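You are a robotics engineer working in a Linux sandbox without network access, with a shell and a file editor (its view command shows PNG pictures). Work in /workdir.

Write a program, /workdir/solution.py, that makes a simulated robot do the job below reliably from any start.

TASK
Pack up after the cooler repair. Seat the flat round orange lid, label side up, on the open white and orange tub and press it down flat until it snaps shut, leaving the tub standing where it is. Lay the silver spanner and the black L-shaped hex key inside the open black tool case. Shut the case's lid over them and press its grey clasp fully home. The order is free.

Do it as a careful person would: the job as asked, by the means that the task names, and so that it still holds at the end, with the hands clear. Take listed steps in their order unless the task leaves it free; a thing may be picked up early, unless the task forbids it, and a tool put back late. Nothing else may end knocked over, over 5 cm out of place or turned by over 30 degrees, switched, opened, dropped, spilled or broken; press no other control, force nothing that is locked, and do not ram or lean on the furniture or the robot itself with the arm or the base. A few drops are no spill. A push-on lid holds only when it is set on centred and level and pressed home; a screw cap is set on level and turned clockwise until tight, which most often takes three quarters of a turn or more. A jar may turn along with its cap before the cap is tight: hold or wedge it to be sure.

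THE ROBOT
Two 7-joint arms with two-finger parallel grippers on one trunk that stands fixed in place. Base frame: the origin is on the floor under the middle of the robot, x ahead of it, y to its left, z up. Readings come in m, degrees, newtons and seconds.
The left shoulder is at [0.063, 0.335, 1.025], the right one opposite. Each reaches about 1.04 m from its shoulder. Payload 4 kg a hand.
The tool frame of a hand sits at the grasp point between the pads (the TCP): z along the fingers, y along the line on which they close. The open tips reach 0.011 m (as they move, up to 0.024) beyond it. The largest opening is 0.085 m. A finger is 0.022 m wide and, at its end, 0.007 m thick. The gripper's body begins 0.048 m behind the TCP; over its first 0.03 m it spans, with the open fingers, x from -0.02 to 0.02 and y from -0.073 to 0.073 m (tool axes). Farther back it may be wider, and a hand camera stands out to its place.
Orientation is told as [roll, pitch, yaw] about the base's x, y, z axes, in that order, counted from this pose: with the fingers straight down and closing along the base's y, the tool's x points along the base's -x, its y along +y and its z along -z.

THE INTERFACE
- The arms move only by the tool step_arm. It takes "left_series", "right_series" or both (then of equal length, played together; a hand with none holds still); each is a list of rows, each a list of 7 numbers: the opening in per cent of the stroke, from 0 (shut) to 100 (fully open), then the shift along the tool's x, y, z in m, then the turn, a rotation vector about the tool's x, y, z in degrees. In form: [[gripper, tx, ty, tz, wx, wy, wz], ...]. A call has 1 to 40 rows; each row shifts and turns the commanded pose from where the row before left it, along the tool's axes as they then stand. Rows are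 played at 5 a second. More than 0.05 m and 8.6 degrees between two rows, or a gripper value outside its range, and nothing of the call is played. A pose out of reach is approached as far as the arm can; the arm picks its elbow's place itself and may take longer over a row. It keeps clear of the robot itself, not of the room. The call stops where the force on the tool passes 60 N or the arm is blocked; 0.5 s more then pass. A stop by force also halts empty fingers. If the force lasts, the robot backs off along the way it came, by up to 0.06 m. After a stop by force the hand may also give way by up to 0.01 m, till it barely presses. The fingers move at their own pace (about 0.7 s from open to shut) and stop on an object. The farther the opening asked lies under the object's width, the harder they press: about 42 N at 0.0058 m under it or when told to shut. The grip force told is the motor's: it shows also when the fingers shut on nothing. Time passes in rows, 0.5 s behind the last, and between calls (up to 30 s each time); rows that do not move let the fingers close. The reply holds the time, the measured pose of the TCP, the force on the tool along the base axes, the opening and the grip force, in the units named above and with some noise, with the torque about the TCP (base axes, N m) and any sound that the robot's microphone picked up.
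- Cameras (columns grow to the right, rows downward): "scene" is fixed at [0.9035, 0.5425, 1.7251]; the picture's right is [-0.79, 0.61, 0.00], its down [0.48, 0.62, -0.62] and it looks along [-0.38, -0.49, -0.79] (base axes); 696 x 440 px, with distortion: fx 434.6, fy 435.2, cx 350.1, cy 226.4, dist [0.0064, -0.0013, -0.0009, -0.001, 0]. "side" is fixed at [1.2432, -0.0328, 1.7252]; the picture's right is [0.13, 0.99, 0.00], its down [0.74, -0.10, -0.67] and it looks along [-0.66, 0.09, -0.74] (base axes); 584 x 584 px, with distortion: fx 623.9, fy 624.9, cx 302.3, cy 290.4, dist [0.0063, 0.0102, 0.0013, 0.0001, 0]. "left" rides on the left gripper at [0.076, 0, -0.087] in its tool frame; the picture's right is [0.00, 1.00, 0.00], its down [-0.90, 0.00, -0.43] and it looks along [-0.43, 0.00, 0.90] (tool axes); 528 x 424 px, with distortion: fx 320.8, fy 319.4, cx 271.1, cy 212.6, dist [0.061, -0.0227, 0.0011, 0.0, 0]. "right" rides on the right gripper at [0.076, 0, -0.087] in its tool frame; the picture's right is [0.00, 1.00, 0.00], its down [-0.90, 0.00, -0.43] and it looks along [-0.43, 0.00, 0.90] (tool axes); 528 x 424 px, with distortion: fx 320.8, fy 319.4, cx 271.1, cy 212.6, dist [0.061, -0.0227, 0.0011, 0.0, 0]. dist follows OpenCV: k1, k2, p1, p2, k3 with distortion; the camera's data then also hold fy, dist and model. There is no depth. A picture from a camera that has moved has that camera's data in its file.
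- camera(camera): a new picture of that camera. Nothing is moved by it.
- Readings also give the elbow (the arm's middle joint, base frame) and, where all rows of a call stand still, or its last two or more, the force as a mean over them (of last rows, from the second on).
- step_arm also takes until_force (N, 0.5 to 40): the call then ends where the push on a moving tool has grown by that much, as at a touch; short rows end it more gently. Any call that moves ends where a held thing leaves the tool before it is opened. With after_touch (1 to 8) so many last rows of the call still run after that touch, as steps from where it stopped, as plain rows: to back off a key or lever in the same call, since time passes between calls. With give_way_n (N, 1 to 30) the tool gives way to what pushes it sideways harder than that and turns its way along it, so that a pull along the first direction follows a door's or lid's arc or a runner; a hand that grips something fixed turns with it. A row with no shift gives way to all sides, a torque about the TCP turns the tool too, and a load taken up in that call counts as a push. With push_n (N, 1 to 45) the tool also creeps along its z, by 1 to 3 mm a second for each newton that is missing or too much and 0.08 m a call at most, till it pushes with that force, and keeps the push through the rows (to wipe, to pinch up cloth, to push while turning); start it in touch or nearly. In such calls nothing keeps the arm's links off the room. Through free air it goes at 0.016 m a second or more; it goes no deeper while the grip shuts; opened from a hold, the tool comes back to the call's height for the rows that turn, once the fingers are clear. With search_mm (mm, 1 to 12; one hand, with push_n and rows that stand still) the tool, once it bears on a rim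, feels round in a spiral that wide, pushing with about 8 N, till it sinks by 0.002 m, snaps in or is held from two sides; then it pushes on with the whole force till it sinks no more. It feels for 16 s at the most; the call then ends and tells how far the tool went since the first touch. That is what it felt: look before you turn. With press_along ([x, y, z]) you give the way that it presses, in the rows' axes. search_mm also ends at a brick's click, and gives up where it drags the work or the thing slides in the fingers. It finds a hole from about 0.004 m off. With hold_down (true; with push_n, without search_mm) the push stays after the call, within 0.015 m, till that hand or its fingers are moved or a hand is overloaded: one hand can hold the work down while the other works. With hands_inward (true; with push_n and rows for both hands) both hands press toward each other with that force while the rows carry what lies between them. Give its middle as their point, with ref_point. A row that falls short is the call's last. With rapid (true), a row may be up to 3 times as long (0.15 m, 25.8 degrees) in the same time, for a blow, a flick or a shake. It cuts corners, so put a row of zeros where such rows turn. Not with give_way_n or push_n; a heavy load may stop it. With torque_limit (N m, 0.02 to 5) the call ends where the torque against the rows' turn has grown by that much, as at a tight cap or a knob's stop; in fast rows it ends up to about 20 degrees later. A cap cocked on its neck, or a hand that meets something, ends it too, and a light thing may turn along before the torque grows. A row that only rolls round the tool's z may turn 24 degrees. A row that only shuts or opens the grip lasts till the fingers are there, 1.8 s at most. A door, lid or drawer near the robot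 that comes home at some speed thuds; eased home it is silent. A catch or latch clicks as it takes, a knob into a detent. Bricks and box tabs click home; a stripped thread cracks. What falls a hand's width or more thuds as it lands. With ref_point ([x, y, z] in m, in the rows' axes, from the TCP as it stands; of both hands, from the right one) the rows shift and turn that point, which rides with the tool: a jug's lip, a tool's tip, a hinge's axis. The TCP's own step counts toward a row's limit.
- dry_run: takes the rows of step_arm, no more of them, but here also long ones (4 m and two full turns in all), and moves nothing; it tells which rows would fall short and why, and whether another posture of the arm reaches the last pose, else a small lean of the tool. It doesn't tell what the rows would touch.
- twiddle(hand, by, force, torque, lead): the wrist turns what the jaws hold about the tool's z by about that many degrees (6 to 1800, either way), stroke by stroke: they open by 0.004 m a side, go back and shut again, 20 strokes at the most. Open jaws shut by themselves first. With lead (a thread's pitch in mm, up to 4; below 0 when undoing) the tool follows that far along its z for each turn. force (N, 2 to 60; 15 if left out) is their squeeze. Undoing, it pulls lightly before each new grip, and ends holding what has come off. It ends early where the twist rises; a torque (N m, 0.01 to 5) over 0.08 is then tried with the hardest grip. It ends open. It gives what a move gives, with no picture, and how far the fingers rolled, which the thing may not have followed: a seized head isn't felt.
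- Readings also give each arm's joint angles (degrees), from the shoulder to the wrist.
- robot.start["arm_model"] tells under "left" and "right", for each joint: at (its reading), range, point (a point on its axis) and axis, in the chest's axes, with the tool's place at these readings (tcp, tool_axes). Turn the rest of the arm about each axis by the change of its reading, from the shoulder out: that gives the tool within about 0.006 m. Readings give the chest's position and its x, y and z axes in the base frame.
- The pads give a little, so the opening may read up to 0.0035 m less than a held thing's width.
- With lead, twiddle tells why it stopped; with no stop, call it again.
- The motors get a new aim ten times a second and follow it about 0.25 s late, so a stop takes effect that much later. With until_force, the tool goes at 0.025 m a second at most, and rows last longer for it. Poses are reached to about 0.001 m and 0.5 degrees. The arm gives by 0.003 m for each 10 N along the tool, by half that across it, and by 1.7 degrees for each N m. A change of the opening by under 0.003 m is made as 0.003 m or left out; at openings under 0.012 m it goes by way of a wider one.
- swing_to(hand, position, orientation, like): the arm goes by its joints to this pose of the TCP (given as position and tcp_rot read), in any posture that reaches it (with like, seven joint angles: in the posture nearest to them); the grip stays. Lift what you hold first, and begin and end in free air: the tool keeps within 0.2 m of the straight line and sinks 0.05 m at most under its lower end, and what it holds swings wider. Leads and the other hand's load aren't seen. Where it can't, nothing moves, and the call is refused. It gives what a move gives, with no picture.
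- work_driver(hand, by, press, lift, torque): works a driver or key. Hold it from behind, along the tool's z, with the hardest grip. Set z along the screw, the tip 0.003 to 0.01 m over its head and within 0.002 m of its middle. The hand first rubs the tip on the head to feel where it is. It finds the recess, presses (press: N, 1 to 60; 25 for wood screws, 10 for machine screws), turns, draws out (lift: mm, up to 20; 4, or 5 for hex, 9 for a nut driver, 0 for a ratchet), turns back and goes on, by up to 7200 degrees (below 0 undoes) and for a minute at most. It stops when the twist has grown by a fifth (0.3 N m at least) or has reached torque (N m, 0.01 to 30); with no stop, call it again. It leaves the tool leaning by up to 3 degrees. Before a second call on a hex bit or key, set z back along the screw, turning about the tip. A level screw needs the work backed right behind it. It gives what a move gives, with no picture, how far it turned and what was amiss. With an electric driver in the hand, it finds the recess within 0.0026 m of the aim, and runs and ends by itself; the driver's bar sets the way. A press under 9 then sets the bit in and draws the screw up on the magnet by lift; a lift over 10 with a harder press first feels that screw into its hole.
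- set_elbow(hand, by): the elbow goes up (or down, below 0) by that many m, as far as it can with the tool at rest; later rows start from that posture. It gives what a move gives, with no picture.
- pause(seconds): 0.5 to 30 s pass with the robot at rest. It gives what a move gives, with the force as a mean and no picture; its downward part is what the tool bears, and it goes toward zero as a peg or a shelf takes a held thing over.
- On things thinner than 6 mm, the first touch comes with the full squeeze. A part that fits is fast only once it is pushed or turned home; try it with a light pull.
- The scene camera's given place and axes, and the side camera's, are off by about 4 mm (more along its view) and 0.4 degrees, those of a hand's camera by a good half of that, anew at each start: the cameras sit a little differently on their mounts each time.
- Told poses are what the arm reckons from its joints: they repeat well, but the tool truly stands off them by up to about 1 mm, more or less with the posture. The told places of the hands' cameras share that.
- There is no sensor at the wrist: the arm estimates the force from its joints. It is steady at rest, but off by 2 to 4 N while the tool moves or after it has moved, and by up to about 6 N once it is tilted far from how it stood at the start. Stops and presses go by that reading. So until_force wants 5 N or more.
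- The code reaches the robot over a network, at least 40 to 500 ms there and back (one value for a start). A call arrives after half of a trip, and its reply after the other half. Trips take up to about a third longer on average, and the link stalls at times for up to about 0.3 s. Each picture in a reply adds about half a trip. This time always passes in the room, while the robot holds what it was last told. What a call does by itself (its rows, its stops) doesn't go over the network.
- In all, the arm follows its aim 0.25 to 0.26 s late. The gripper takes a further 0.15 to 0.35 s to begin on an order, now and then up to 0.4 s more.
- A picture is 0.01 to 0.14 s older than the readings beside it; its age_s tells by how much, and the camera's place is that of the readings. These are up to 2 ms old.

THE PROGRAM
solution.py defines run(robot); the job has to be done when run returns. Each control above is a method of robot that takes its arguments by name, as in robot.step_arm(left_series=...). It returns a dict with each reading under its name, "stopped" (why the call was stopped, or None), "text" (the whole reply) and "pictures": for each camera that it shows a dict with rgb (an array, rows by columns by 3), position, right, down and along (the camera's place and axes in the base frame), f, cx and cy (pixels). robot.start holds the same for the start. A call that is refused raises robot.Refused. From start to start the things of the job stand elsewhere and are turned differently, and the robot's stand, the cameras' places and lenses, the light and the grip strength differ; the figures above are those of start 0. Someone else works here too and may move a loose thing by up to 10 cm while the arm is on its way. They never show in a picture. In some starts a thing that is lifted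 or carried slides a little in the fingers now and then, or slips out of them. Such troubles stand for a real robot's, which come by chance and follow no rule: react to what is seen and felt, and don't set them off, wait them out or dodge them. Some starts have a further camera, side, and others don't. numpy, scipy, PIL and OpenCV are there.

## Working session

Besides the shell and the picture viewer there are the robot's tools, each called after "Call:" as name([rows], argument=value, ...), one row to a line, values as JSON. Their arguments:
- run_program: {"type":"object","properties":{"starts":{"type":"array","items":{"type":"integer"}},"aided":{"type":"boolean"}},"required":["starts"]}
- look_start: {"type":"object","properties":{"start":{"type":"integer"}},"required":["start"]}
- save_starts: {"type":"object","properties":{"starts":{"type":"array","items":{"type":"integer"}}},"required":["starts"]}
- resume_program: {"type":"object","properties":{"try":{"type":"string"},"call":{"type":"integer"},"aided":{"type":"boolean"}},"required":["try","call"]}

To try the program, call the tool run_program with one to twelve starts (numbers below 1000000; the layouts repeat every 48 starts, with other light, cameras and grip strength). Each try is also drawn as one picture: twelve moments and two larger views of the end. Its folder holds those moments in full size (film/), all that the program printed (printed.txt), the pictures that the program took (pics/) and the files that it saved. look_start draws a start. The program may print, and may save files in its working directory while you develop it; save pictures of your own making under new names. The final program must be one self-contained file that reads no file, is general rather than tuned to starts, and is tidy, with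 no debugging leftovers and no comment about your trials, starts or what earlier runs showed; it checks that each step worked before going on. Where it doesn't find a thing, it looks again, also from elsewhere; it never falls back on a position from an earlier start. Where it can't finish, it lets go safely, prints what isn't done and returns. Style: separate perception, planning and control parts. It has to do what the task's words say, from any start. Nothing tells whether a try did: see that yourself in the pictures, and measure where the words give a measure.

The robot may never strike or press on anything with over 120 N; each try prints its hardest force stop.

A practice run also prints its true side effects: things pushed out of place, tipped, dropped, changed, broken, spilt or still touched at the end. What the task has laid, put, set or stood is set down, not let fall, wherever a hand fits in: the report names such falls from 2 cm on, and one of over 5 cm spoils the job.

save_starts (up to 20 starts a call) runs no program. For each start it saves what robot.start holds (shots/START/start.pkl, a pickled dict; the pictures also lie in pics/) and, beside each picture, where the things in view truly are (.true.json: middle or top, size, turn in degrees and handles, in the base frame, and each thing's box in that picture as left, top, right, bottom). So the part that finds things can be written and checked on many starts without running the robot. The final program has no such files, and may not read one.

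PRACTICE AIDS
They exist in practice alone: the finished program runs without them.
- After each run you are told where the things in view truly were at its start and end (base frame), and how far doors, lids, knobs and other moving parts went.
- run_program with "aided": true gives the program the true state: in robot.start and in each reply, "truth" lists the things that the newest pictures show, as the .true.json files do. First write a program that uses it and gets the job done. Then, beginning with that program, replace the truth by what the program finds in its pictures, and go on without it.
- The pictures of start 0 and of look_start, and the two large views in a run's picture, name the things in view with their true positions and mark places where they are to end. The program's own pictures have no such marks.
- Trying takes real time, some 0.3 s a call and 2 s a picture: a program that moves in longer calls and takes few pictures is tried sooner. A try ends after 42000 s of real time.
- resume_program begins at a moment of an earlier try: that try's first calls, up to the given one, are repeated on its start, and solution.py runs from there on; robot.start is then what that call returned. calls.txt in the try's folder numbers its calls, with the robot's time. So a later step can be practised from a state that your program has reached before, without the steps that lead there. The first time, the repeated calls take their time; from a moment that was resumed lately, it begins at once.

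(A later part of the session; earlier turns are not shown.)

```bash
cd /workdir && cat src/p2*.py
```

```text
# ================================================================ perception

class View:
    """One picture with its camera, and the colour measures that the finders work on.

    The measures are relative to the bench's wood in the same picture, which takes out
    the exposure. Pixels that the robot itself covers are NaN.
    """
    THIN = 3    # masks and silhouettes are worked out on every third pixel

    def __init__(self, picture, robot_balls=np.zeros((0, 4)), shift=np.zeros(3), scene=None):
        axes = np.column_stack([picture["right"], picture["down"], picture["along"]])
        self.axes = Rotation.from_matrix(axes).as_matrix()
        self.eye = picture["position"] + self.axes @ shift
        self.K = np.array([[picture["f"], 0, picture["cx"]],
                           [0, picture.get("fy", picture["f"]), picture["cy"]], [0, 0, 1.0]])
        self.dist = np.array(picture.get("dist", [0] * 5), float)
        rgb = cv2.GaussianBlur(np.asarray(picture["rgb"], np.float32), (0, 0), 0.7)
        self.shape = rgb.shape[:2]
        rows, columns = np.mgrid[:self.shape[0]:self.THIN, :self.shape[1]:self.THIN]
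        self.rays = self.rays_through(np.stack([columns, rows], -1))
        rgb[self.full_size(self.covered_by(robot_balls))] = np.nan
        r, g, b = np.moveaxis(rgb, -1, 0)
        wood = (r - b > 0.3 * r + 8) & (r < 2.1 * g)
        if scene and scene.bench:   # the floor and the cooler are brownish too
            bare = wood & self.full_size(self.bare_bench(scene))
            wood = bare if bare.mean() > 0.01 else wood
        tint = (r - b) / (r + b + 10)
        wood_warm, wood_tint, wood_red = 80.0, 0.5, 150.0
        if wood.mean() > 0.01:
            wood_warm, wood_tint, wood_red = (np.percentile(image[wood], 60) for image in (r - b, tint, r))
        self.warm = (r - b) / wood_warm     # near 0 on black, grey and white, glare or not
        self.tint = tint / wood_tint        # likewise, but near 1 on the wood even in deep shadow
        self.bright = r / wood_red
        self.pale = b / wood_red
        self.crimson = (r - 2 * g) / wood_red

    def rays_through(self, pixels):
        flat = cv2.undistortPoints(pixels.reshape(-1, 1, 2).astype(float), self.K, self.dist)[:, 0]
        rays = np.column_stack([flat, np.ones(len(flat))]) @ self.axes.T
        return (rays / np.linalg.norm(rays, axis=1, keepdims=True)).reshape(*pixels.shape[:-1], 3)

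    def covered_by(self, balls):
        to = balls[:, :3] - self.eye
        far = np.linalg.norm(to, axis=1)
        radius = balls[:, 3] + 0.004
        seen = (to @ self.axes[:, 2] > radius) & (far > 1.5 * radius)
        to, far, radius = to[seen], far[seen], radius[seen]
        return (self.rays @ to.T > np.sqrt(far ** 2 - radius ** 2)).any(-1)

    def thinned(self, image):
        return image[::self.THIN, ::self.THIN]

    def full_size(self, mask):
        return np.kron(mask, np.ones((self.THIN, self.THIN), bool))[:self.shape[0], :self.shape[1]]

    def pixels(self, points):
        local = (points - self.eye) @ self.axes
        depth = np.maximum(local[..., 2], 0.01)
        x, y = local[..., 0] / depth, local[..., 1] / depth
        r2 = np.minimum(x * x + y * y, 2.0)
        k1, k2, p1, p2, k3 = self.dist
        gain = 1 + r2 * (k1 + r2 * (k2 + r2 * k3))
        u = x * gain + 2 * p1 * x * y + p2 * (r2 + 2 * x * x)
        v = y * gain + p1 * (r2 + 2 * y * y) + 2 * p2 * x * y
        return np.stack([self.K[0, 0] * u + self.K[0, 2], self.K[1, 1] * v + self.K[1, 2]], -1)

    def sample(self, image, points):
        """The image's values where these points show."""
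        uv = self.pixels(points)
        return ndimage.map_coordinates(image, [uv[..., 1], uv[..., 0]], order=1, cval=np.nan)

    def pixel_size(self, point):
        return np.linalg.norm(point - self.eye) / self.K[0, 0]

    def ground(self, height=0.0):
        """Where the thinned pixels' rays meet the level at this height over the bench."""
        far = (BENCH + height - self.eye[2]) / np.minimum(self.rays[..., 2], -0.05)
        return self.eye + far[..., None] * self.rays

    def silhouette(self, blocks, grow=0.0):
        """The thinned pixels that these blocks cover."""
        mask = np.zeros(self.rays.shape[:2], np.uint8)
        for block in blocks:
            uv = np.clip(self.pixels(block.corners(grow)) / self.THIN, -2000, 2000)
            cv2.fillConvexPoly(mask, cv2.convexHull(np.round(uv * 8).astype(np.int32)), 1, shift=3)
        return mask.view(bool)

    def bare_bench(self, scene):
        """The thinned pixels that show the bench near the robot, and nothing that is known to stand on it."""
        ground = self.ground()
        return scene.bench.holds(ground) & (np.abs(ground[..., :2]).max(-1) < 1.2) & ~self.silhouette(scene.standing())

    def without(self, image, blocks, grow=0.004):
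        """The image with these blocks blanked out."""
        return np.where(self.full_size(self.silhouette(blocks, grow)), np.nan, image)


def climb(score, start, steps, halvings=3):
    """The parameters near start at which score is highest, and that score."""
    best, value = np.array(start, float), score(np.array(start, float))
    single = [sign * step for step in np.diag(steps) if step.any() for sign in (1, -1)]
    double = [a + b for a, b in itertools.combinations(single, 2) if (a + b).any()]
    for scale in 0.5 ** np.arange(halvings + 1):
        for _ in range(15):
            before = value
            for moves in (single, double):
                for move in moves if value <= before else ():
                    tried = score(best + scale * move)
                    if tried > value:
                        best, value = best + scale * move, tried
            if value <= before:
                break
    return best, value


def agreement(contrast, full):
    """From -1 to 1, how well a contrast bears a shape out; 0 where nothing is seen."""
    return np.tanh(np.nan_to_num(contrast) / full)


def work_area(height, step, around=None, reach=0.16):
    """A level grid of points over the part of the bench that the arms reach, or round a place."""
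    low, high = ((0.2, -0.9), (1.06, 0.72)) if around is None else (around[:2] - reach, around[:2] + reach)
    x, y = np.meshgrid(np.arange(low[0], high[0], step), np.arange(low[1], high[1], step), indexing="ij")
    return np.stack([x, y, np.full_like(x, BENCH + height)], -1)


def peaks(scores, count, apart):
    """Indices of the highest local maxima of a map."""
    tops = np.argwhere(scores == ndimage.maximum_filter(scores, apart))
    return [tuple(i) for i in tops[np.argsort(-scores[tuple(tops.T)])[:count]]]


# ---------------------------------------------------------------- the hands' cameras

CAMERA_PLACE = np.array([0.076, 0.0, -0.086])   # as told, in the tool's axes
CAMERA_AXES = turn((0, 1, 0), -25.5) @ yawed(90)

Mount = namedtuple("Mount", "shift quality")    # how far a camera sits off its told place, in its own axes

# Edges of an open finger that show against the scene: from, to, outward direction, number of points.
FINGER_EDGES = (((0.01, 0.043, 0.011), (0.01, 0.047, 0.011), (0.7, 0, 0.7), 5),
                ((0.007, 0.0425, 0.011), (-0.007, 0.0425, 0.011), (0, -0.7, 0.7), 8),
                ((-0.01, 0.0425, 0.008), (-0.01, 0.0425, -0.017), (-0.7, -0.7, 0), 10))


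def find_mount(picture):
    """Where a hand's camera truly sits, from where the hand's own open fingers show in its picture."""
    view = View(picture)
    light = np.log(view.bright + 0.1)
    points = np.vstack([np.linspace(a, b, count) for a, b, _, count in FINGER_EDGES])
    outward = np.vstack([[out] * count for _, _, out, count in FINGER_EDGES])
    points, outward = (np.vstack([x, x * (1, -1, 1)]) @ CAMERA_AXES for x in (points - CAMERA_PLACE, outward))
    mount = Mount(np.zeros(3), 0.0)
    for gap in (0.003, 0.0015, 0.0007):
        def score(shift):
            probes = np.stack([points - gap * outward, points + gap * outward]) - shift
            finger, behind = view.sample(light, view.eye + probes @ view.axes.T)
            return agreement(behind - finger, 0.7).mean()

        mount = Mount(*climb(score, mount.shift, [gap] * 3, 2))
    return mount


# ---------------------------------------------------------------- bench and cooler

def find_border(views, origin, inward, span, offsets, tilts):
    """The straight border of the wood: its offset from origin along inward, its tilt, its quality."""
    along = np.arange(*span, 0.01)[:, None]

    def score(offset, tilt):
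        normal = yawed(tilt) @ inward
        line = origin + offset * inward + along * np.cross(UP, normal)
        total = 0.0
        for view in views:
            gap = 2 * view.pixel_size(origin + offset * inward) * normal
            wood, floor, far = view.sample(view.warm, np.stack([line + gap, line - gap, line - 8 * gap]))
            total += np.sum(agreement(wood - np.fmax(floor, far), 0.3))
        return total / len(along)

    start = max(itertools.product(offsets, tilts), key=lambda x: score(*x))
    (offset, tilt), quality = climb(lambda x: score(*x), start, (0.002, 0.5))
    return offset, tilt, quality


def find_bench(views):
    x, yaw, quality = find_border(views, on_bench(0, 0), heading(0), (-0.6, 0.6),
                                  np.arange(0.15, 0.7, 0.004), range(-6, 7, 2))
    if quality < 0.25:
        return None
    front = Placed(x, 0, yaw)
    end, _, quality = find_border(views, front.origin, -front.axes[:, 1], (0.02, 0.5),
                                  np.arange(-0.9, -0.3, 0.004), [0])
    return Bench(*front.at(0, -end if quality > 0.25 else 0.9, 0)[:2], yaw)


def find_bench_edge(view, bench, near):
    """The bench, with its front edge measured anew beside a place."""
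    inward = bench.axes[:, 0]
    foot = on_bench(*(near - bench.depth(near) * inward)[:2])
    offset, _, quality = find_border([view], foot, inward, (-0.15, 0.15), np.arange(-0.016, 0.017, 0.001), [0])
    return Bench(*bench.at(offset, 0, 0)[:2], bench.yaw) if quality > 0.2 else bench


def fit_silhouette(views, evidence, shape, starts, steps):
    """The parameters for which shape's blocks cover the most evidence in all views."""
    def score(x):
        blocks = shape(x)
        return sum(weights[view.silhouette(blocks)].sum() for view, weights in zip(views, evidence))

    likely = sorted(starts, key=score, reverse=True)[:6]
    return max((climb(score, x, steps) for x in likely), key=lambda fit: fit[1])[0]


def find_cooler(views, bench):
    evidence, red_points = [], []
    for view in views:
        coloured = np.clip(2 * view.thinned(view.warm) - 0.6, 0, 1)
        weights = np.nan_to_num(coloured * np.clip(view.thinned(view.crimson) / 0.12, -1, 1))
        weights *= bench.holds(view.ground())
        evidence.append(weights)
        red_points.append(view.ground(0.05)[weights > 0.6])
    red_points = np.vstack(red_points)
    if len(red_points) < 100:
        return None
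    x, y, _ = np.median(red_points, axis=0)
    starts = itertools.product(x + np.arange(-0.06, 0.25, 0.06), y + np.arange(-0.24, 0.25, 0.06),
                               range(-90, 90, 15))
    return Cooler(*fit_silhouette(views, evidence, lambda p: [Cooler(*p).red_part()], starts, (0.03, 0.03, 6)))


# ---------------------------------------------------------------- tool case

def case_evidence(view, bench):
    """For each thinned pixel: 1 if it is black as the case is, -1 if it is wood."""
    black = np.clip(np.minimum(0.42 - view.thinned(view.warm), 0.88 - view.thinned(view.tint)) / 0.15, -1, 1)
    too_pale = np.clip((view.thinned(view.pale) - 0.75) / 0.1, 0, 1)
    black = np.where(black > 0, black * (1 - too_pale) * bench.holds(view.ground()), black)
    return np.nan_to_num(black)


def block_outline(view, block, spacing):
    """Points on those edges of a block that bound it in the picture, and the outward direction at each."""
    points, outward = [np.zeros((0, 3))], [np.zeros((0, 3))]
    eye = (view.eye - block.centre) @ block.axes
    for along in range(3):
        i, j = (along + 1) % 3, (along + 2) % 3
        length = block.half[along] - spacing
        for a, b in itertools.product((1, -1), repeat=2):
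            if length > 0 and (a * eye[i] > block.half[i]) != (b * eye[j] > block.half[j]):
                off = a * block.half[i] * block.axes[:, i] + b * block.half[j] * block.axes[:, j]
                spots = np.linspace(-length, length, int(2 * length / spacing) + 1)
                normal = unit(np.cross(block.axes[:, along], view.eye - block.centre - off))
                points.append(block.centre + off + np.outer(spots, block.axes[:, along]))
                outward.append(np.tile(normal * np.sign(normal @ off), (len(spots), 1)))
    return np.vstack(points), np.vstack(outward)


def outline_agreement(view, tint, block, spacing, gap):
    """How well the picture shows something grey inside the block's outline, and wood outside."""
    points, outward = block_outline(view, block, spacing)
    inside, outside = view.sample(tint, np.stack([points - gap * outward, points + gap * outward]))
    return agreement(outside - inside, 0.5).sum()


def fit_case_outline(views, case):
    """The case moved a little, so that its edges meet those in the pictures; and how well they do."""
    tints = [view.without(view.tint, case.lids() if case.opening else [], 0.006) for view in views]
    pose = (*case.origin[:2], case.yaw)
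    for gap in (0.008, 0.004, 0.002):
        def score(p):
            moved = case.put(*p)
            met = sum(outline_agreement(view, tint, block, spacing, max(gap, 1.5 * view.pixel_size(case.origin)))
                      for view, tint in zip(views, tints) for block, spacing in moved.outlined())
            return met - (moved.moved_from(case) / 0.01) ** 2

        pose, quality = climb(score, pose, (gap, gap, 300 * gap), 2)
    return case.put(*pose), quality


def find_case(views, bench, others, last=None, lid_known=False):
    """The case and how its lid stands. It is sought near its last place, if there is one."""
    evidence = []
    for view in views:
        weights = case_evidence(view, bench)
        evidence.append(np.where(view.silhouette(others), np.minimum(weights, 0), weights))
    if last is None:
        dark = np.vstack([view.ground(0.03)[ndimage.binary_erosion(weights > 0.5, iterations=4)]
                          for view, weights in zip(views, evidence)])
        if len(dark) < 50:
            return None
        centre, yaws = np.median(dark, axis=0), range(0, 360, 20)
    else:
        centre, yaws = last.origin, last.yaw + np.array([-25, 0, 25])

    def under(shell):
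        return np.concatenate([weights[view.silhouette(shell)] for view, weights in zip(views, evidence)])

    def covered(case):
        if lid_known and case.opening:      # seen edge-on from close by, each degree of the lid tells
            return max((under([case.tray(), case.lid(end)]) for end in np.linspace(*Case.STAYS_OPEN, 11)), key=np.sum)
< truncated lines 303-368 >
...b(lambda p: agree(view, on_bench(*p, height)), centre[:2], (0.003, 0.003), 4)
        if accept(on_bench(*place, height)):
            found.append((on_bench(*place, height), quality))
    return max(found, key=lambda sighting: sighting[1])


def disc_mean(view, image, centre, radii):
    values = view.sample(image, centre + RING * np.reshape(radii, (-1, 1, 1)))
    return np.nanmean(values) if np.isfinite(values).mean() > 0.4 else np.nan


def has_room(scene, centre):
    """Whether a tub or lid can stand here; the cooler has round stickers."""
    return scene.cooler is None or scene.cooler.red_part().distance(centre) > 0.045


def best_sighting(sightings, least):
    thing, quality = max(sightings, key=lambda sighting: sighting[1])
    return thing if quality > least else None


def find_lid(views, scene, heights=(LID_HEIGHT, LID_ON_TUB), around=None):
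    """The middle of the orange lid's top, at that of these heights over the bench which fits its size."""
    def sighting(view, height):
        def accept(centre):
            return (has_room(scene, centre)
                    and disc_mean(view, view.pale, centre, [0.02, 0.03]) > 0.85
                    and disc_mean(view, view.tint, centre, [0.02, 0.03]) < 0.37
                    and disc_mean(view, view.warm, centre, [0.047, 0.052]) > 0.65
                    and disc_mean(view, view.bright, centre, [0.047, 0.052]) > 1.05)

        return find_circle(view, view.pale, label_agreement, LABEL_RADIUS, height, accept, around)

    least = 0.62 if around is None else 0.45
    return best_sighting(itertools.starmap(sighting, itertools.product(views, heights)), least)


def find_upturned_lid(views, scene, around=None):
    """The same for a lid that lies on the bench with its label down: an orange disc, brighter than the wood."""
    def sighting(view):
        image = view.without(1.2 * view.bright + 0.6 * view.warm, scene.standing(but=("lid",)))

        def accept(centre):
            return (disc_mean(view, view.tint, centre, [0.02, 0.03]) > 0.3
                    and disc_mean(view, view.bright, centre, [0.02, 0.035, 0.05]) > 1.1)

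        return find_circle(view, image, lambda _, centres: disc_agreement(view, image, LID_RADIUS, centres),
                           LID_RADIUS, LID_HEIGHT, accept, around)

    return best_sighting(map(sighting, views), 0.55)


def find_lying_lid(view, scene):
    """The lid, near where it was last seen on the bench."""
    if scene.lid_upturned:
        return find_upturned_lid([view], scene, scene.lid)
    return find_lid([view], scene, [LID_HEIGHT], scene.lid)


def find_tub(views, scene):
    """The middle of the open tub's rim."""
    def sighting(view):
        def accept(centre):
            return (has_room(scene, centre)
                    and disc_mean(view, view.warm, centre, [0.015, 0.025, 0.035]) > 0.5
                    and disc_mean(view, view.bright, centre, [0.015, 0.03, 0.045]) > 0.95)

        return find_circle(view, view.pale, rim_agreement, TUB_RADIUS, TUB_HEIGHT, accept)

    return best_sighting(map(sighting, views), 0.45)


def looks_unchanged(before, after, thing, hiding):
    """Whether two pictures from one place show the same where a thing stood and is not hidden."""
    change = after.thinned(after.tint - before.tint)[after.silhouette([thing]) & ~after.silhouette(hiding, 0.005)]
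    change = np.abs(change[np.isfinite(change)])
    return len(change) < 25 or np.mean(change > 0.45) < 0.25    # a sliver tells nothing


def has_left(before, after, case):
    """Whether, of two pictures from one place, the later one shows wood where the open case stood."""
    lid = after.silhouette([case.lid()]) & after.silhouette([case.lid(Case.STAYS_OPEN[1])])     # it may fall back
    black = (after.silhouette([case.tray()]) | lid) & (before.thinned(before.tint) < 0.5)
    woody = (after.tint - before.tint > 0.45) & (after.warm - before.warm > 0.2)    # a shadow only tints the black
    return np.sum(after.thinned(woody)[black]) > 10 + 0.03 * np.sum(black)


def find_clutter(views, bench, known):
    """Other grey things that stand on the bench, as low cylinders."""
    step, height = 0.005, 0.03
    grid = work_area(height, step)
    warmth = np.array([view.sample(view.without(view.warm, known, 0.015), grid) for view in views])
    grey = (np.nan_to_num(warmth).max(0) < 0.42) & np.isfinite(warmth).any(0) & bench.holds(grid - (0.03, -0.03, 0))
    labels, count = ndimage.label(ndimage.binary_opening(grey, np.ones((9, 9))))
    blocks = []
    for index in range(1, count + 1):
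        (x, y), radius = cv2.minEnclosingCircle(grid[labels == index][:, :2].astype(np.float32))
        blocks.append(upright_cylinder(on_bench(x, y), radius + step, 0.05))
    return blocks


# ---------------------------------------------------------------- tools

def tool_probes(kind):
    """Triples of points (on the tool, and off it on two sides) in its own axes, with their weights."""
    triples, weights = [], []
    for a, b, width in kind.bars:
        a, b = np.array([*a, 0]), np.array([*b, 0])
        across = (width / 2 + 0.0045) * np.cross(UP, unit(b - a))
        if kind is SPANNER:
            a, b = 0.72 * a, 0.72 * b
        spots = np.linspace(a, b, int(np.linalg.norm(b - a) / 0.007) + 2)
        triples += [(p, p + across, p - across) for p in spots]
        weights += [np.sqrt(np.linalg.norm(b - a)) / len(spots)] * len(spots)
    for place, yaw in kind.ends:
        end, out = np.array([*place, 0]), heading(yaw)
        depths = (0.019, 0.023) if kind is SPANNER else (0.003, 0.008)
        for inside, outside in zip(depths, (0.004, 0.012)):
            triples.append((end - inside * out, end + outside * out, end + outside * out))
            weights.append(0.035)
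    return np.array(triples), np.array(weights) / sum(weights)


def contrast_on_bench(view, kind, scene):
    """An image of the open bench in which this kind of tool is darker than the wood."""
    warm = np.log(np.maximum(view.warm, 0) + 0.3)
    image = warm - 0.7 * np.log(view.pale + 0.1) if kind is SPANNER else warm + np.log(view.bright + 0.1)
    return np.where(view.full_size(scene.bench.holds(view.ground())), view.without(image, scene.standing()), np.nan)


def contrast_in_case(view, kind, scene):
    """The same for the floor of the case."""
    light = np.log(view.bright + 0.05)
    if kind is HEX_KEY:     # a sheen may run along its middle
        sheen = int(0.004 / view.pixel_size(scene.case.origin)) + 1
        light = np.minimum(light, ndimage.grey_opening(np.nan_to_num(light), size=sheen))
    image = view.without(light * (-1.0 if kind is SPANNER else 2.0), scene.case.lids())
    image[~view.full_size(view.silhouette([scene.case.floor()]))] = np.nan
    if kind is HEX_KEY and np.isfinite(image).any():    # or the floor beside the spanner would pass for dark
        image = np.minimum(image, np.nanmedian(image) + 0.15)
    return image


def contrast_across_wall(view, kind, scene):
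    """The same for both. Silver shows against the walls too."""
    if kind is SPANNER:
        return view.without(-1.3 * np.log(view.pale + 0.1), scene.standing(but=("case",)) + scene.case.lids())
    return np.fmax(contrast_on_bench(view, kind, scene), contrast_in_case(view, kind, scene))


CONTRASTS = {ON_BENCH: contrast_on_bench, IN_CASE: contrast_in_case, ACROSS_WALL: contrast_across_wall}


def has_tool_colour(view, kind, points):
    """Whether a bar on the wood is silver, or black, as this kind of tool is; points are its probes."""
    def ratio(image):
        values = view.sample(image, points) + 0.03
        ratios = values[:, 0] / np.maximum(values[:, 1:].mean(1), 0.01)
        return np.nanmedian(ratios) if np.isfinite(ratios).any() else np.nan

    if kind is SPANNER:
        return ratio(view.pale) > 1.3 and ratio(view.tint) < 0.58
    return ratio(view.pale) < 1.35 and ratio(view.bright) < 0.8


def credit(scene, kind, level, points, yaw):
    """How far a line at this yaw through each point may be trusted: shadows run along walls and along tools."""
    if kind is SPANNER or level == ON_BENCH:
        return 1.0
    case, shaft = scene.case, points[..., None, :] + kind.spine[:13:3, :1] * heading(yaw)
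    if level == IN_CASE:
        doubtful = case.is_over_wall(shaft, 0.015).all(-1)
    else:
        doubtful = ~(case.is_over_wall(shaft, 0.008).any(-1) & case.crosses_wall(points, yaw))
    for tool in scene.stowed.values():
        if abs(wrapped(yaw - tool.yaw, 180)) < 15:
            doubtful |= np.abs((points - tool.origin) @ tool.axes[:, 1]) < 0.02
    return np.where(doubtful, 0.6 * (level == IN_CASE), 1.0)


def centred_spanner(view, image, spanner):
    """The spanner on the bench, moved until its heads too meet those in the image."""
    x, y = np.meshgrid(np.linspace(-0.114, 0.114, 153), np.linspace(-0.018, 0.018, 25))
    points, shape = np.stack([x, y, np.full_like(x, SPANNER.thickness / 2)], -1), on_spanner(x, y)

    def likeness(pose):
        values = view.sample(image, Placed(*pose).at(points))
        on, off = (values[part & np.isfinite(values)] for part in (shape, ~shape))
        if min(len(on), len(off)) < 100:
            return 0.0
        return (off.mean() - on.mean()) * np.sqrt(len(on) * len(off)) / (len(on) + len(off)) / np.nanstd(values)

    fits = []
    for yaw in (spanner.yaw, spanner.yaw + 180):
        starts = [(*spanner.at(shift, 0, 0)[:2], yaw + spin)
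                  for shift in np.arange(-0.04, 0.041, 0.005) for spin in (-4, 0, 4)]
        fits.append(climb(likeness, max(starts, key=likeness), (0.002, 0.002, 2), 2))
    return Tool(SPANNER, *max(fits, key=lambda fit: fit[1])[0])


class ToolSearch:
    """The search for one kind of tool, at one of the three levels, in one picture."""
    CELL = 0.002

    def __init__(self, view, kind, scene, level):
        self.view, self.kind, self.scene, self.level = view, kind, scene, level
        self.image, self.height = CONTRASTS[level](view, kind, scene), level + kind.thickness / 2
        self.clear = 0.5 if level == ACROSS_WALL else 0.25      # the contrast that counts as clear
        self.triples, weights = tool_probes(kind)
        if level == ACROSS_WALL:    # the key's short leg may hang down out of sight
            weights = weights * np.where(self.triples[:, 0, 1] > 0, 0.2, 1)
        self.weights = weights / weights.sum()

    def quality(self, values, full):
        return agreement(np.minimum(values[..., 1], values[..., 2]) - values[..., 0], full) @ self.weights

    def likely_cells(self, grid, top):
        """The cells of a map from above on which the tool's middle may lie: those in narrow dark lines."""
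        filled = np.nan_to_num(top, nan=np.nanmedian(top))
        groove = ndimage.grey_closing(filled, size=11) - filled
        groove[np.isnan(top) | (filled > ndimage.minimum_filter(filled, 3) + 0.1)] = 0
        if self.level == ACROSS_WALL:   # its middle may be over the wall, where nothing shows
            groove = ndimage.maximum_filter(groove, 3) + self.scene.case.is_over_wall(grid, 0.008)
            groove[~self.scene.case.is_over_wall(grid, 0.07)] = 0
        most = 6000 if self.level == ACROSS_WALL else 1500
        return np.argwhere(groove > max(0.15, np.partition(groove.ravel(), -most)[-most]))

    def rough_fits(self, around):
        """The likeliest ways for the tool to lie, as (side, pose); side -1 is its mirror image."""
        grid = work_area(self.height, self.CELL, around)
        top = self.view.sample(self.image, grid)
        cells = [] if np.isnan(top).all() else self.likely_cells(grid, top)
        if not len(cells):
            return []
        places, fits = grid[tuple(cells.T)], []
        sides, period = ((1,), 180) if self.kind is SPANNER else ((1, -1), 360)
        for side, yaw in itertools.product(sides, range(0, period, 4)):
            offsets = np.round((self.triples * (1, side, 0)) @ yawed(yaw).T / self.CELL).astype(int)
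            rows = np.clip(cells[:, 0, None, None] + offsets[..., 0], 0, top.shape[0] - 1)
            columns = np.clip(cells[:, 1, None, None] + offsets[..., 1], 0, top.shape[1] - 1)
            trust = credit(self.scene, self.kind, self.level, places, yaw)
            scores = trust * self.quality(top[rows, columns], self.clear)
            fits.append((scores.max(), side, (*places[scores.argmax(), :2], yaw)))
        return [fit[1:] for fit in sorted(fits, reverse=True)[:4]]

    def fine_fit(self, side, start):
        """The tool, moved from this start until it fits best, and its quality."""
        view, kind, level = self.view, self.kind, self.level

        def probes(p):
            return on_bench(p[0], p[1], self.height) + (self.triples * (1, side, 0)) @ yawed(p[2]).T

        pose, _ = climb(lambda p: self.quality(view.sample(self.image, probes(p)), 1.0), start, (0.002, 0.002, 2))
        if level == ON_BENCH and not has_tool_colour(view, kind, probes(pose)):
            return None, 0.0
        place, values = on_bench(*pose[:2]), view.sample(self.image, probes(pose))
        under = self.scene.case.level_at(place) if level == ACROSS_WALL else level
        trust = credit(self.scene, kind, level, place, pose[2])
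        if level == IN_CASE:    # what lies against a wall does not show
            trust = trust / max(np.isfinite(values).all(1) @ self.weights, 0.62)
        return Tool(kind, *pose, side < 0, under), trust * self.quality(values, self.clear)

    def sighting(self, around):
        """The best place for the tool, and its quality."""
        fits = [(None, 0.0), *itertools.starmap(self.fine_fit, self.rough_fits(around))]
        tool, quality = max(fits, key=lambda fit: fit[1])
        if tool and self.kind is SPANNER and self.level == ON_BENCH:
            tool = centred_spanner(self.view, self.image, tool)
        return tool, quality


def find_tool(views, kind, scene, around=None, level=ON_BENCH):
    """The tool, where most of it is in sight."""
    sightings = [ToolSearch(view, kind, scene, level).sighting(around) for view in views]
    return best_sighting(sightings, 0.46 if level == ACROSS_WALL else 0.7)


def find_tool_again(view, tool, scene):
    """The tool near where it was last seen; the spanner's ends are told apart as they were then."""
    found = find_tool([view], tool.kind, scene, tool.origin, ACROSS_WALL if scene.may_lean(tool) else tool.level)
    if found and tool.kind is SPANNER and abs(wrapped(found.yaw - tool.yaw)) > 90:
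        return found.put(found.origin, 180)
    return found


def find_stray_tool(view, kind, scene, around):
    """The tool near a place, or in the case, or leaning on the case's wall."""
    case = scene.case
    flat = find_tool([view], kind, scene, around) or find_tool([view], kind, scene, case.origin, IN_CASE)
    if flat and not case.bears(flat):
        return flat
    return find_tool([view], kind, scene, around if flat is None else flat.origin, ACROSS_WALL) or flat
```

```bash
cd /workdir && sed -n 296,372p src/p2*.py; cat src/p5*.py
```

```text
    def under(shell):
        return np.concatenate([weights[view.silhouette(shell)] for view, weights in zip(views, evidence)])

    def covered(case):
        if lid_known and case.opening:      # seen edge-on from close by, each degree of the lid tells
            return max((under([case.tray(), case.lid(end)]) for end in np.linspace(*Case.STAYS_OPEN, 11)), key=np.sum)
        return under(case.shell())

    def fit(opening, free):
        def case_at(p):
            return Case(*p[:3], np.clip(p[3], *Case.STAYS_OPEN) if free else opening)

        shifts = np.arange(-0.1, 0.11, 0.05)
        starts = itertools.product(centre[0] + shifts, centre[1] + shifts, yaws, [opening])
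        return case_at(fit_silhouette(views, evidence, lambda p: case_at(p).shell(), starts, (0.02, 0.02, 8, 6 * free)))

    if lid_known:
        rough = fit(last.opening, False)
        case, quality = fit_case_outline(views, last.put(*rough.origin[:2], rough.yaw))
        unmoved, unmoved_quality = fit_case_outline(views, last)
        if unmoved_quality > 0.7 * quality and covered(unmoved).sum() > 0.85 * covered(case).sum():
            case = unmoved
    else:
        favour_shut = 1.08 if last is not None and last.opening == 0 else 0.8   # a lid seen edge-on hardly shows
        case = max(fit(97, True), fit(0, False),
                   key=lambda found: covered(found).sum() * (1 if found.opening else favour_shut))
        case, _ = fit_case_outline(views, case)
        if case.opening:
            upright, laid_back = (covered(Case(*case.origin[:2], case.yaw, end)).sum() for end in Case.STAYS_OPEN)
            case.opening_in_doubt = covered(case).sum() - min(upright, laid_back) < 70
    black = covered(case)
    return case if black.sum() > max(250, (0.6 if lid_known else 0.7) * np.abs(black).sum()) else None


# ---------------------------------------------------------------- round things

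RING = heading(np.arange(0, 360, 10))


def disc_agreement(view, image, radius, centres):
    """How well the image shows a disc of this radius, lighter than what is round it, at these centres."""
    gap = 1.5 * view.pixel_size(centres.reshape(-1, 3).mean(0))
    radii = np.array([radius - gap, radius + gap]).reshape(2, *[1] * (centres.ndim + 1))
    inside, outside = view.sample(image, centres[..., None, :] + RING * radii)
    return agreement(inside - outside, 0.5).mean(-1)


def label_agreement(view, centres):
    """How well the picture shows the lid's white label, with orange round it, at these centres."""
    return disc_agreement(view, view.pale - 0.5 * view.warm, LABEL_RADIUS, centres)


def rim_agreement(view, centres):
    """How well the picture shows the tub's white rim, against the wood or against the paste."""
    gap = 1.3 * view.pixel_size(centres.reshape(-1, 3).mean(0))
    radii = np.array([TUB_RADIUS - gap, TUB_RADIUS + gap, TUB_RADIUS - 0.002 + gap, TUB_RADIUS - 0.002 - gap])
    rim, wood, wall, paste = view.sample(view.pale, centres[..., None, :] + RING * radii.reshape(
        4, *[1] * (centres.ndim + 1)))
    facing = RING @ unit(view.eye - centres.reshape(-1, 3).mean(0)) > 0.25
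    return agreement(np.where(facing, wall - paste, rim - wood), 0.25).mean(-1)


def find_circle(view, image, agree, radius, height, accept, around=None):
    """The best place at this height for a round thing that accept bears out, and its quality."""
    step = 0.004
    grid = work_area(height, step, around, reach=0.1)
    edges = np.nan_to_num(np.hypot(*np.gradient(view.sample(image, grid))))
    ring = cv2.circle(np.zeros((35, 35), np.float32), (17, 17), int(round(radius / step)), 1)
    votes = cv2.filter2D(np.minimum(edges, 0.1).astype(np.float32), -1, ring)
    found = [(on_bench(0, 0, height), 0.0)]
    for centre in itertools.islice(filter(accept, (grid[index] for index in peaks(votes, 80, 5))), 6):
        place, quality = climb(lambda p: agree(view, on_bench(*p, height)), centre[:2], (0.003, 0.003), 4)
        if accept(on_bench(*place, height)):
            found.append((on_bench(*place, height), quality))
    return max(found, key=lambda sighting: sighting[1])



# ================================================================ the job

TRIES, ROUNDS = 9, 2


def carry_out(station, step):
    """Repeats a step, each time after a new look, until it tells that it is done."""
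    search = station.scene.bench is None
    for tried in range(TRIES):
        try:
            if search:
                station.survey(thorough=tried > 0)
            else:
                station.glance()
            search = False
            if step(station):
                return True
        except (Setback, ValueError) as setback:    # a fit may break down on a poor picture
            print(f"setback: {setback}")
            search = search or isinstance(setback, Unseen)
            station.withdraw()
    return False


Step = namedtuple("Step", "action needs if_undone")

STOW_SPANNER = Step(lambda station: stow_tool(station, SPANNER), (), "the spanner is not in the case")
STOW_HEX_KEY = Step(lambda station: stow_tool(station, HEX_KEY), (), "the hex key is not in the case")
CLOSE_CASE = Step(close_clasp, (STOW_SPANNER, STOW_HEX_KEY), "the case is not shut and clasped")
SEAL_TUB = Step(seal_tub, (), "the lid is not snapped onto the tub")


def run(robot):
    station = Station(robot)
    undone, case_in_place = [STOW_SPANNER, STOW_HEX_KEY, CLOSE_CASE, SEAL_TUB], True
    for step in undone * ROUNDS:
        if step in undone and not any(needed in undone for needed in step.needs):
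            if carry_out(station, step.action):
                undone.remove(step)
            if step is CLOSE_CASE:
                case_in_place = carry_out(station, put_case_back)
    with contextlib.suppress(Setback):
        station.park()
    faults = [step.if_undone for step in undone] + ["the case is not back in its place"] * (not case_in_place)
    print("not done: " + "; ".join(faults) if faults else "done")
```

```bash
cd /workdir && sed -n 1,430p src/p4*.py
```

```text
# ================================================================ control

class Setback(Exception):
    """A step did not go as planned. It may be tried again after a new look."""


class Unseen(Setback):
    """A thing that is needed is not in the pictures."""


def planned(plan, purpose):
    if plan is None:
        raise Setback(f"no way to {purpose}")
    return plan


def seen(thing, name):
    if thing is None:
        raise Unseen(f"the {name} is not seen")
    return thing


class Body:
    """The robot's arms, grippers and cameras, with the last readings and each hand's aim."""
    FAST, BRISK, SLOW, CREEPING = 0.035, 0.018, 0.008, 0.003    # metres a row

    def __init__(self, robot):
        self.robot, self.readings, self.sounds = robot, robot.start, []
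        self.arms = {hand: Arm(robot.start, hand) for hand in HANDS}
        self.aims = {hand: self.pose(hand) for hand in HANDS}
        self.openings = dict.fromkeys(HANDS, STROKE)
        self.fixed_cameras = [name for name in robot.start["pictures"] if name not in HANDS]
        self.mounts = defaultdict(lambda: Mount(np.zeros(3), 0.55))     # as told, until a picture shows better
        for camera, picture in robot.start["pictures"].items():
            self.learn_mount(camera, picture)

    def pose(self, hand):
        turned = Rotation.from_euler("xyz", self.readings[hand + "_tcp_rot"], degrees=True)
        return Pose(np.array(self.readings[hand + "_position"]), turned.as_matrix() @ FINGERS_DOWN)

    def posture(self, hand):
        return np.radians(self.readings[hand + "_joint angles"])

    def width(self, hand):
        return self.readings[hand + "_grip_width"]

    def force(self, hand):
        return np.array(self.readings[hand + "_wrist_force"])

    def is_at(self, hand, goal, slack=0.004):
        pose = self.pose(hand)
        return np.linalg.norm(goal.p - pose.p) < slack and np.linalg.norm(turn_between(pose.R, goal.R)) < 500 * slack

    def learn_mount(self, camera, picture):
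        if camera in HANDS and self.width(camera) > STROKE - 0.001 and self.mounts[camera].quality < 0.75:
            self.mounts[camera] = max(self.mounts[camera], find_mount(picture), key=lambda mount: mount.quality)

    def picture(self, camera):
        picture = self.call("camera", camera=camera)["pictures"][camera]
        self.learn_mount(camera, picture)
        return picture

    def balls(self):
        """Balls that fill both hands and arms as they stand."""
        hands = [carried(hand_balls(self.width(hand)), [self.pose(hand)])[0] for hand in HANDS]
        return np.vstack(hands + [self.arms[hand].link_balls(self.posture(hand)) for hand in HANDS])

    def call(self, control, **arguments):
        try:
            return getattr(self.robot, control)(**arguments)
        except self.robot.Refused as refusal:
            raise Setback(f"{control} was refused: {refusal}") from None

    def note(self, reply):
        self.readings = reply
        self.sounds += re.findall(r"heard: (\w+)", reply["text"])

    def series(self, hand, way):
        """Rows that lead through these poses with the hand's present opening."""
        grip = 100 * self.openings[hand] / STROKE
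        return [[float(x) for x in (grip, *(b.p - a.p) @ a.R, *turn_between(a.R, b.R))] for a, b in zip(way, way[1:])]

    def play(self, hand, way, **how):
        """Plays the way's rows, and tells whether they ran to their end."""
        rows = self.series(hand, way)
        for first in range(0, len(rows), 40):
            self.note(self.call("step_arm", **{hand + "_series": rows[first:first + 40]}, **how))
            if self.readings["stopped"]:
                self.aims[hand] = self.pose(hand)
                return False
        self.aims[hand] = way[-1]
        return True

    def can_follow(self, hand, poses):
        """Asks the robot whether the arm reaches all along this way from where it stands."""
        rows = self.series(hand, traced([self.aims[hand], *poses], 0.15, 30))
        return "fall short" not in self.call("dry_run", **{hand + "_series": rows[:40]})["text"]

    def follow(self, hand, poses, pace, **how):
        """Goes through the poses, and tells whether nothing stopped the hand."""
        return self.play(hand, traced([self.aims[hand], *poses], pace, min(8.0, 300 * pace)), **how)

    def move(self, hand, poses, pace=FAST):
        """A move through free air, which has to arrive."""
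        for slack in (0.002, 0.005):
            if not self.follow(hand, poses, pace):
                raise Setback(f"the {hand} hand was stopped: {self.readings['stopped']}")
            if self.is_at(hand, poses[-1], slack):
                return
            self.aims[hand], poses, pace = self.pose(hand), poses[-1:], self.SLOW
        raise Setback(f"the {hand} hand fell short")

    def feel(self, hand, goal, force=6):
        """Goes gently toward the goal, and tells whether it touched something on the way."""
        return not self.follow(hand, [goal], self.CREEPING, until_force=force)

    def press(self, hand, direction, force, rows=6, **how):
        """Presses on the spot, and tells whether the arm could keep the force up."""
        along = (direction @ self.pose(hand).R).tolist()
        kept = self.play(hand, [self.aims[hand]] * (rows + 1), push_n=force, press_along=along, **how)
        self.aims[hand] = self.pose(hand)
        return kept

    def press_briefly(self, hand, direction, force):
        """From a touch, aims so deep that the arm's give makes this force, and comes back."""
        touch = self.pose(hand)
        deep = shifted(touch, force * self.arms[hand].give(touch.p) * direction)
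        self.follow(hand, [deep, deep, touch], self.BRISK)

    def ease_off(self, hand, shift):
        """Leaves a thing that the hand has pressed on, without sliding along it."""
        self.follow(hand, [shifted(self.aims[hand], shift)], self.SLOW)
        self.aims[hand] = self.pose(hand)

    def grip(self, hand, opening):
        if opening != self.openings[hand]:
            self.openings[hand] = opening
            self.play(hand, [self.aims[hand]] * 3)

    def swing(self, hand, goal, like, halvings=2):
        """Goes by the joints to the pose, in the posture nearest to like; in parts, if the whole is refused."""
        orientation = Rotation.from_matrix(goal.R @ FINGERS_DOWN).as_euler("xyz", degrees=True)
        try:
            self.note(self.call("swing_to", hand=hand, position=goal.p.tolist(), orientation=orientation.tolist(),
                                like=np.degrees(like).tolist()))
        except Setback:
            if not halvings:
                raise
            middle = (self.posture(hand) + like) / 2
            self.swing(hand, self.arms[hand].forward(middle)[0], middle, halvings - 1)
            self.swing(hand, goal, like, halvings - 1)
        if self.readings["stopped"]:
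            self.aims[hand] = self.pose(hand)
            raise Setback(f"the {hand} arm was stopped: {self.readings['stopped']}")
        self.aims[hand] = goal

    def travel(self, plan):
        """Goes to the plan's first pose by the plan's route."""
        hand, goal = plan.hand, plan.poses[0]
        if plan.load is None:
            self.grip(hand, STROKE)
        if plan.route is None:
            self.move(hand, [goal], self.FAST if plan.load is None else self.BRISK)
        else:
            for q in plan.route[:-1]:
                self.swing(hand, self.arms[hand].forward(q)[0], q)
            self.swing(hand, goal, plan.route[-1])


class Station:
    """The robot at the bench: it looks, keeps the scene up to date, and takes its hands to places."""
    VIEWPOINTS = ([("left", 0.44, 0.0)],
                  [("left", 0.58, 0.15), ("left", 0.3, 0.22), ("left", 0.36, 0.55),
                   ("right", 0.58, -0.15), ("right", 0.34, -0.62)])

    def __init__(self, robot):
        self.body, self.scene = Body(robot), Scene()
        self.at_work = {}   # for each hand, the plan to whose start it went last
        self.failed = []    # plans that ended in a setback; others are preferred
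        self.searched = []  # places from which a tool was sought in vain
        self.overviews = []     # the fixed cameras' last pictures of the case

    def view(self, camera):
        picture = self.body.picture(camera)
        return View(picture, self.body.balls(), self.body.mounts[camera].shift, self.scene)

    def planner(self):
        return Planner(self.body.arms, self.scene, {hand: self.body.posture(hand) for hand in HANDS}, self.failed)

    def go(self, plan):
        """Takes the hand to the plan's start, in a posture from which it can carry the plan out."""
        body, hand = self.body, plan.hand
        self.at_work.pop(hand, None)
        if plan.route is None and not body.can_follow(hand, plan.poses):
            planner = self.planner()
            planner.find_route(plan, planner.other_arm(hand))
        try:
            planned(plan if plan.route or body.can_follow(hand, plan.poses[:1]) else None, f"turn the {hand} arm")
            body.travel(plan)
        except Setback:
            if plan.load is None or body.width(hand) > 0.003:   # a load that slips is not the plan's fault
                self.failed.append(plan)
            raise
        if len(plan.poses) > 1:
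            self.at_work[hand] = plan
        return plan

    def go_by(self, options, purpose):
        return self.go(planned(self.planner().best(options), purpose))

    def go_anyhow(self, options, purpose):
        planner, options = self.planner(), list(options)
        return self.go(planned(planner.best(options) or planner.squeezing().best(options), purpose))

    def park(self, *hands):
        for hand in hands or sorted(HANDS, key=lambda hand: (-self.body.pose(hand).p[2].round(2), hand == "left")):
            options = parking_options(hand)
            if not self.body.is_at(hand, options[0].poses[0], 0.01):
                self.go_anyhow(options, f"draw the {hand} arm back")

    def withdraw(self):
        """After a setback: the hands let go and leave by the way they came."""
        body = self.body
        for hand, plan in list(self.at_work.items()):
            self.failed.append(plan)
            with contextlib.suppress(Setback):
                if not body.is_at(hand, plan.poses[0], 0.02):
                    if body.width(hand) > body.openings[hand] + 0.002:
                        body.grip(hand, min(body.width(hand) + 0.015, STROKE))
                    body.ease_off(hand, -0.035 * body.pose(hand).R[:, 2])
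                    body.move(hand, plan.poses[:1], body.BRISK)
        self.at_work.clear()

    @contextlib.contextmanager
    def forgiving(self, is_done):
        """A setback that comes when the step's aim is met only makes the hands withdraw."""
        try:
            yield
        except Setback:
            if not is_done():
                raise
            self.withdraw()

    def glance(self):
        """Looks over the bench from where the hands are parked."""
        self.park()
        self.take_in([self.view(hand) for hand in HANDS])

    def survey(self, thorough=False):
        """Looks over the bench from more places."""
        body, scene = self.body, self.scene
        self.park()
        views = [self.view(hand) for hand in HANDS]
        for hand, x, y in self.VIEWPOINTS[0] + self.VIEWPOINTS[1] * thorough:
            self.park(other_hand(hand))
            plan = self.planner().best([Option(0, hand, [survey_pose(y, x)], STROKE)])
            if plan:
                views.append(self.view(self.go(plan).hand))
        self.park()
        if thorough:
            views += [self.view(camera) for camera in body.fixed_cameras]
        scene.bench = seen(scene.bench or find_bench(views), "bench")
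        scene.cooler = scene.cooler or find_cooler(views, scene.bench)
        self.take_in(views)
        scene.clutter = find_clutter(views, scene.bench, scene.standing())

    def take_in(self, views):
        scene = self.scene
        others = scene.standing(but=("case", "clasp", "tub", "lid"))
        case = find_case(views, scene.bench, others, scene.case) or find_case(views, scene.bench, others)
        if case:
            scene.move_case(case)
        scene.case_in_sight = case is not None
        scene.lid = find_lid(views, scene)
        if not scene.lid_is_on_tub():
            scene.tub = find_tub(views, scene)
        elif scene.tub is None or level_gap(scene.tub, scene.lid) > 0.03:
            scene.tub = on_bench(*scene.lid[:2], TUB_HEIGHT)
        scene.lid_upturned = scene.lid is None
        if scene.lid_upturned:
            scene.lid = find_upturned_lid(views, scene)
        known = scene.standing()
        scene.clutter = [odd for odd in scene.clutter if all(thing.distance(odd.centre) > 0.02 for thing in known)]
        tools = [find_tool(views, kind, scene) for kind in TOOLS if kind not in scene.stowed]
        scene.tools = {tool.kind: tool for tool in tools if tool}
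        scene.last_known.update({kind: tool.origin for kind, tool in scene.tools.items()})

    def case(self):
        return seen(self.scene.case if self.scene.case_in_sight else None, "case")

    def check_case(self, hand):
        """Measures the case anew with this hand's camera, and tells how far off it was."""
        scene, before = self.scene, self.scene.case
        case = find_case([self.view(hand)], scene.bench, scene.standing(but=("case", "clasp")), before, True)
        if case is None:
            raise Setback("the case is not seen from close by")
        scene.move_case(case)
        return case.moved_from(before)

    def confirm_case(self, hand):
        """The last look before the hand goes to the case."""
        if self.check_case(hand) > 0.02:
            raise Setback("the case is not where it was")
        self.scene.case_handled = True

    def case_has_left(self):
        """Whether the fixed cameras show that the case has left its place since they were last asked."""
        before, self.overviews = self.overviews, [self.view(camera) for camera in self.body.fixed_cameras]
        return any(has_left(*pair, self.scene.case) for pair in zip(before, self.overviews))

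    def track_case(self, free_hand):
        """Keeps track of the case while the other hand is at work, and tells whether it has moved."""
        if not self.case_has_left():
            return False
        self.go_by(viewing_options(self.planner(), self.scene.case.origin, [free_hand]), "look at the case")
        try:
            return self.check_case(free_hand) > 0.012
        finally:
            self.park(free_hand)

    def confirm_tool(self, hand, tool, slack):
        """The last look before the hand goes to a tool. If it lies elsewhere, the next try starts from there."""
        found = find_tool_again(self.view(hand), tool, self.scene)
        if found is None or found.moved_from(tool) > slack:
            self.scene.seen_close[tool.kind] = found
            raise Setback(f"the {tool.kind.name} is not where it was")
        found.level = tool.level
        return found

    def look_for(self, kind):
        """The tool, sought from a new side where it was last known to be, and in the case."""
        place = self.scene.last_known.get(kind, self.case().at(0.02, 0, 0))
        plan = self.go_by(viewing_options(self.planner(), place, avoid=self.searched), f"look for the {kind.name}")
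        view = self.view(plan.hand)
        self.park(plan.hand)
        tool = find_stray_tool(view, kind, self.scene, place)
        if tool is None:
            self.searched.append(view.eye)
        return tool


# ---------------------------------------------------------------- the tools

def holds(body, hand, width):
    return max(width - 0.004, 0.003) < body.width(hand) < width + 0.004


def pick_tool(station, tool, plan):
    """Takes the tool up, and gives it as it lay and the pose in which it was gripped."""
    body, hand, kind = station.body, station.go(plan).hand, tool.kind
    found = station.confirm_tool(hand, tool, 0.035 if station.scene.may_lean(tool) else 0.02)
    off_middle = plan.off_middle
    if "case" in plan.touches:      # the fingers keep their distance from the wall
        off_middle += (tool.origin - found.origin) @ found.axes[:, 0]
        station.scene.case_handled = True
    grip = tool_grip_pose(found, plan.lean, plan.side, off_middle)
    body.grip(hand, plan.opening)
    body.move(hand, [backed_off(grip, 0.02)], body.BRISK)
    if body.feel(hand, grip, 8) and not body.is_at(hand, grip, 0.002):
        raise Setback(f"the fingers met something over the {kind.name}")
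    body.follow(hand, [shifted(grip, -0.004 * UP)], body.CREEPING)     # or the fingers ride up as they shut
    body.grip(hand, 0)
    if holds(body, hand, kind.grip_width):
        body.move(hand, [lifted_tool(found, grip)], body.SLOW)
    if not holds(body, hand, kind.grip_width):
        raise Setback(f"the {kind.name} is not in the fingers")
    del station.at_work[hand]
    return found, grip


def carry_tool(station, hand, tool, grip, placing):
    """Takes the lifted tool to over its place, and on to a new one if the case is moved meanwhile."""
    body = station.body
    station.track_case(other_hand(hand))
    for _ in range(3):
        planner = station.planner()
        plans = itertools.islice(planner.plans(placing(planner, station.scene, hand, tool, grip)), 8)
        plan = next((plan for plan in plans if body.can_follow(hand, plan.poses[1:])), None)
        body.move(hand, planned(plan, f"lay the {tool.kind.name} down").poses[1:-3])
        if not station.track_case(other_hand(hand)):
            return plan
    raise Setback("the case does not stay put")


def lay_tool(body, plan, kind):
    hand, (*_, down, over, away) = plan.hand, plan.poses
    body.move(hand, [shifted(down, 0.02 * UP)], body.BRISK)
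    if not holds(body, hand, kind.grip_width):
        raise Setback(f"the {kind.name} has slipped out")
    if body.feel(hand, down, 8) and not body.is_at(hand, down, 0.012):
        body.move(hand, [over], body.BRISK)
        raise Setback(f"the {kind.name} met something on its way down")
    body.grip(hand, plan.opening)
    body.move(hand, [over, away], body.BRISK)
    return plan.laid


def transfer_tool(station, tool, plan, placing):
    """Picks the tool up and lays it down by one of placing's options; if that fails, on the bench."""
    body, hand, kind = station.body, plan.hand, tool.kind
    tool, grip = pick_tool(station, tool, plan)
    try:
        return lay_tool(body, carry_tool(station, hand, tool, grip, placing), kind)
    except Setback:
        if holds(body, hand, kind.grip_width):
            lay_tool(body, carry_tool(station, hand, tool, grip, relay_options), kind)
        raise
    finally:
        station.scene.last_known[kind] = on_bench(*body.pose(hand).p[:2])


def rake_tool(station, tool, plan):
    body, hand, (_, above, down, drawn, *away) = station.body, station.go(plan).hand, plan.poses
    station.confirm_tool(hand, tool, 0.012)
    body.grip(hand, plan.opening)
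    body.move(hand, [above], body.BRISK)
    body.feel(hand, down)
    body.follow(hand, [drawn], body.SLOW, until_force=12)
    body.move(hand, away, body.BRISK)


def sweep_tool(station, tool, plan):
    body, scene, hand, (_, before, past, *away) = station.body, station.scene, station.go(plan).hand, plan.poses
    body.grip(hand, 0)
    body.move(hand, [shifted(before, 0.02 * UP)], body.BRISK)
    scene.case_handled, scene.last_known[tool.kind] = True, tool.origin
    if body.feel(hand, before, 8):
        raise Setback(f"the fingers met something beside the {tool.kind.name}")
```

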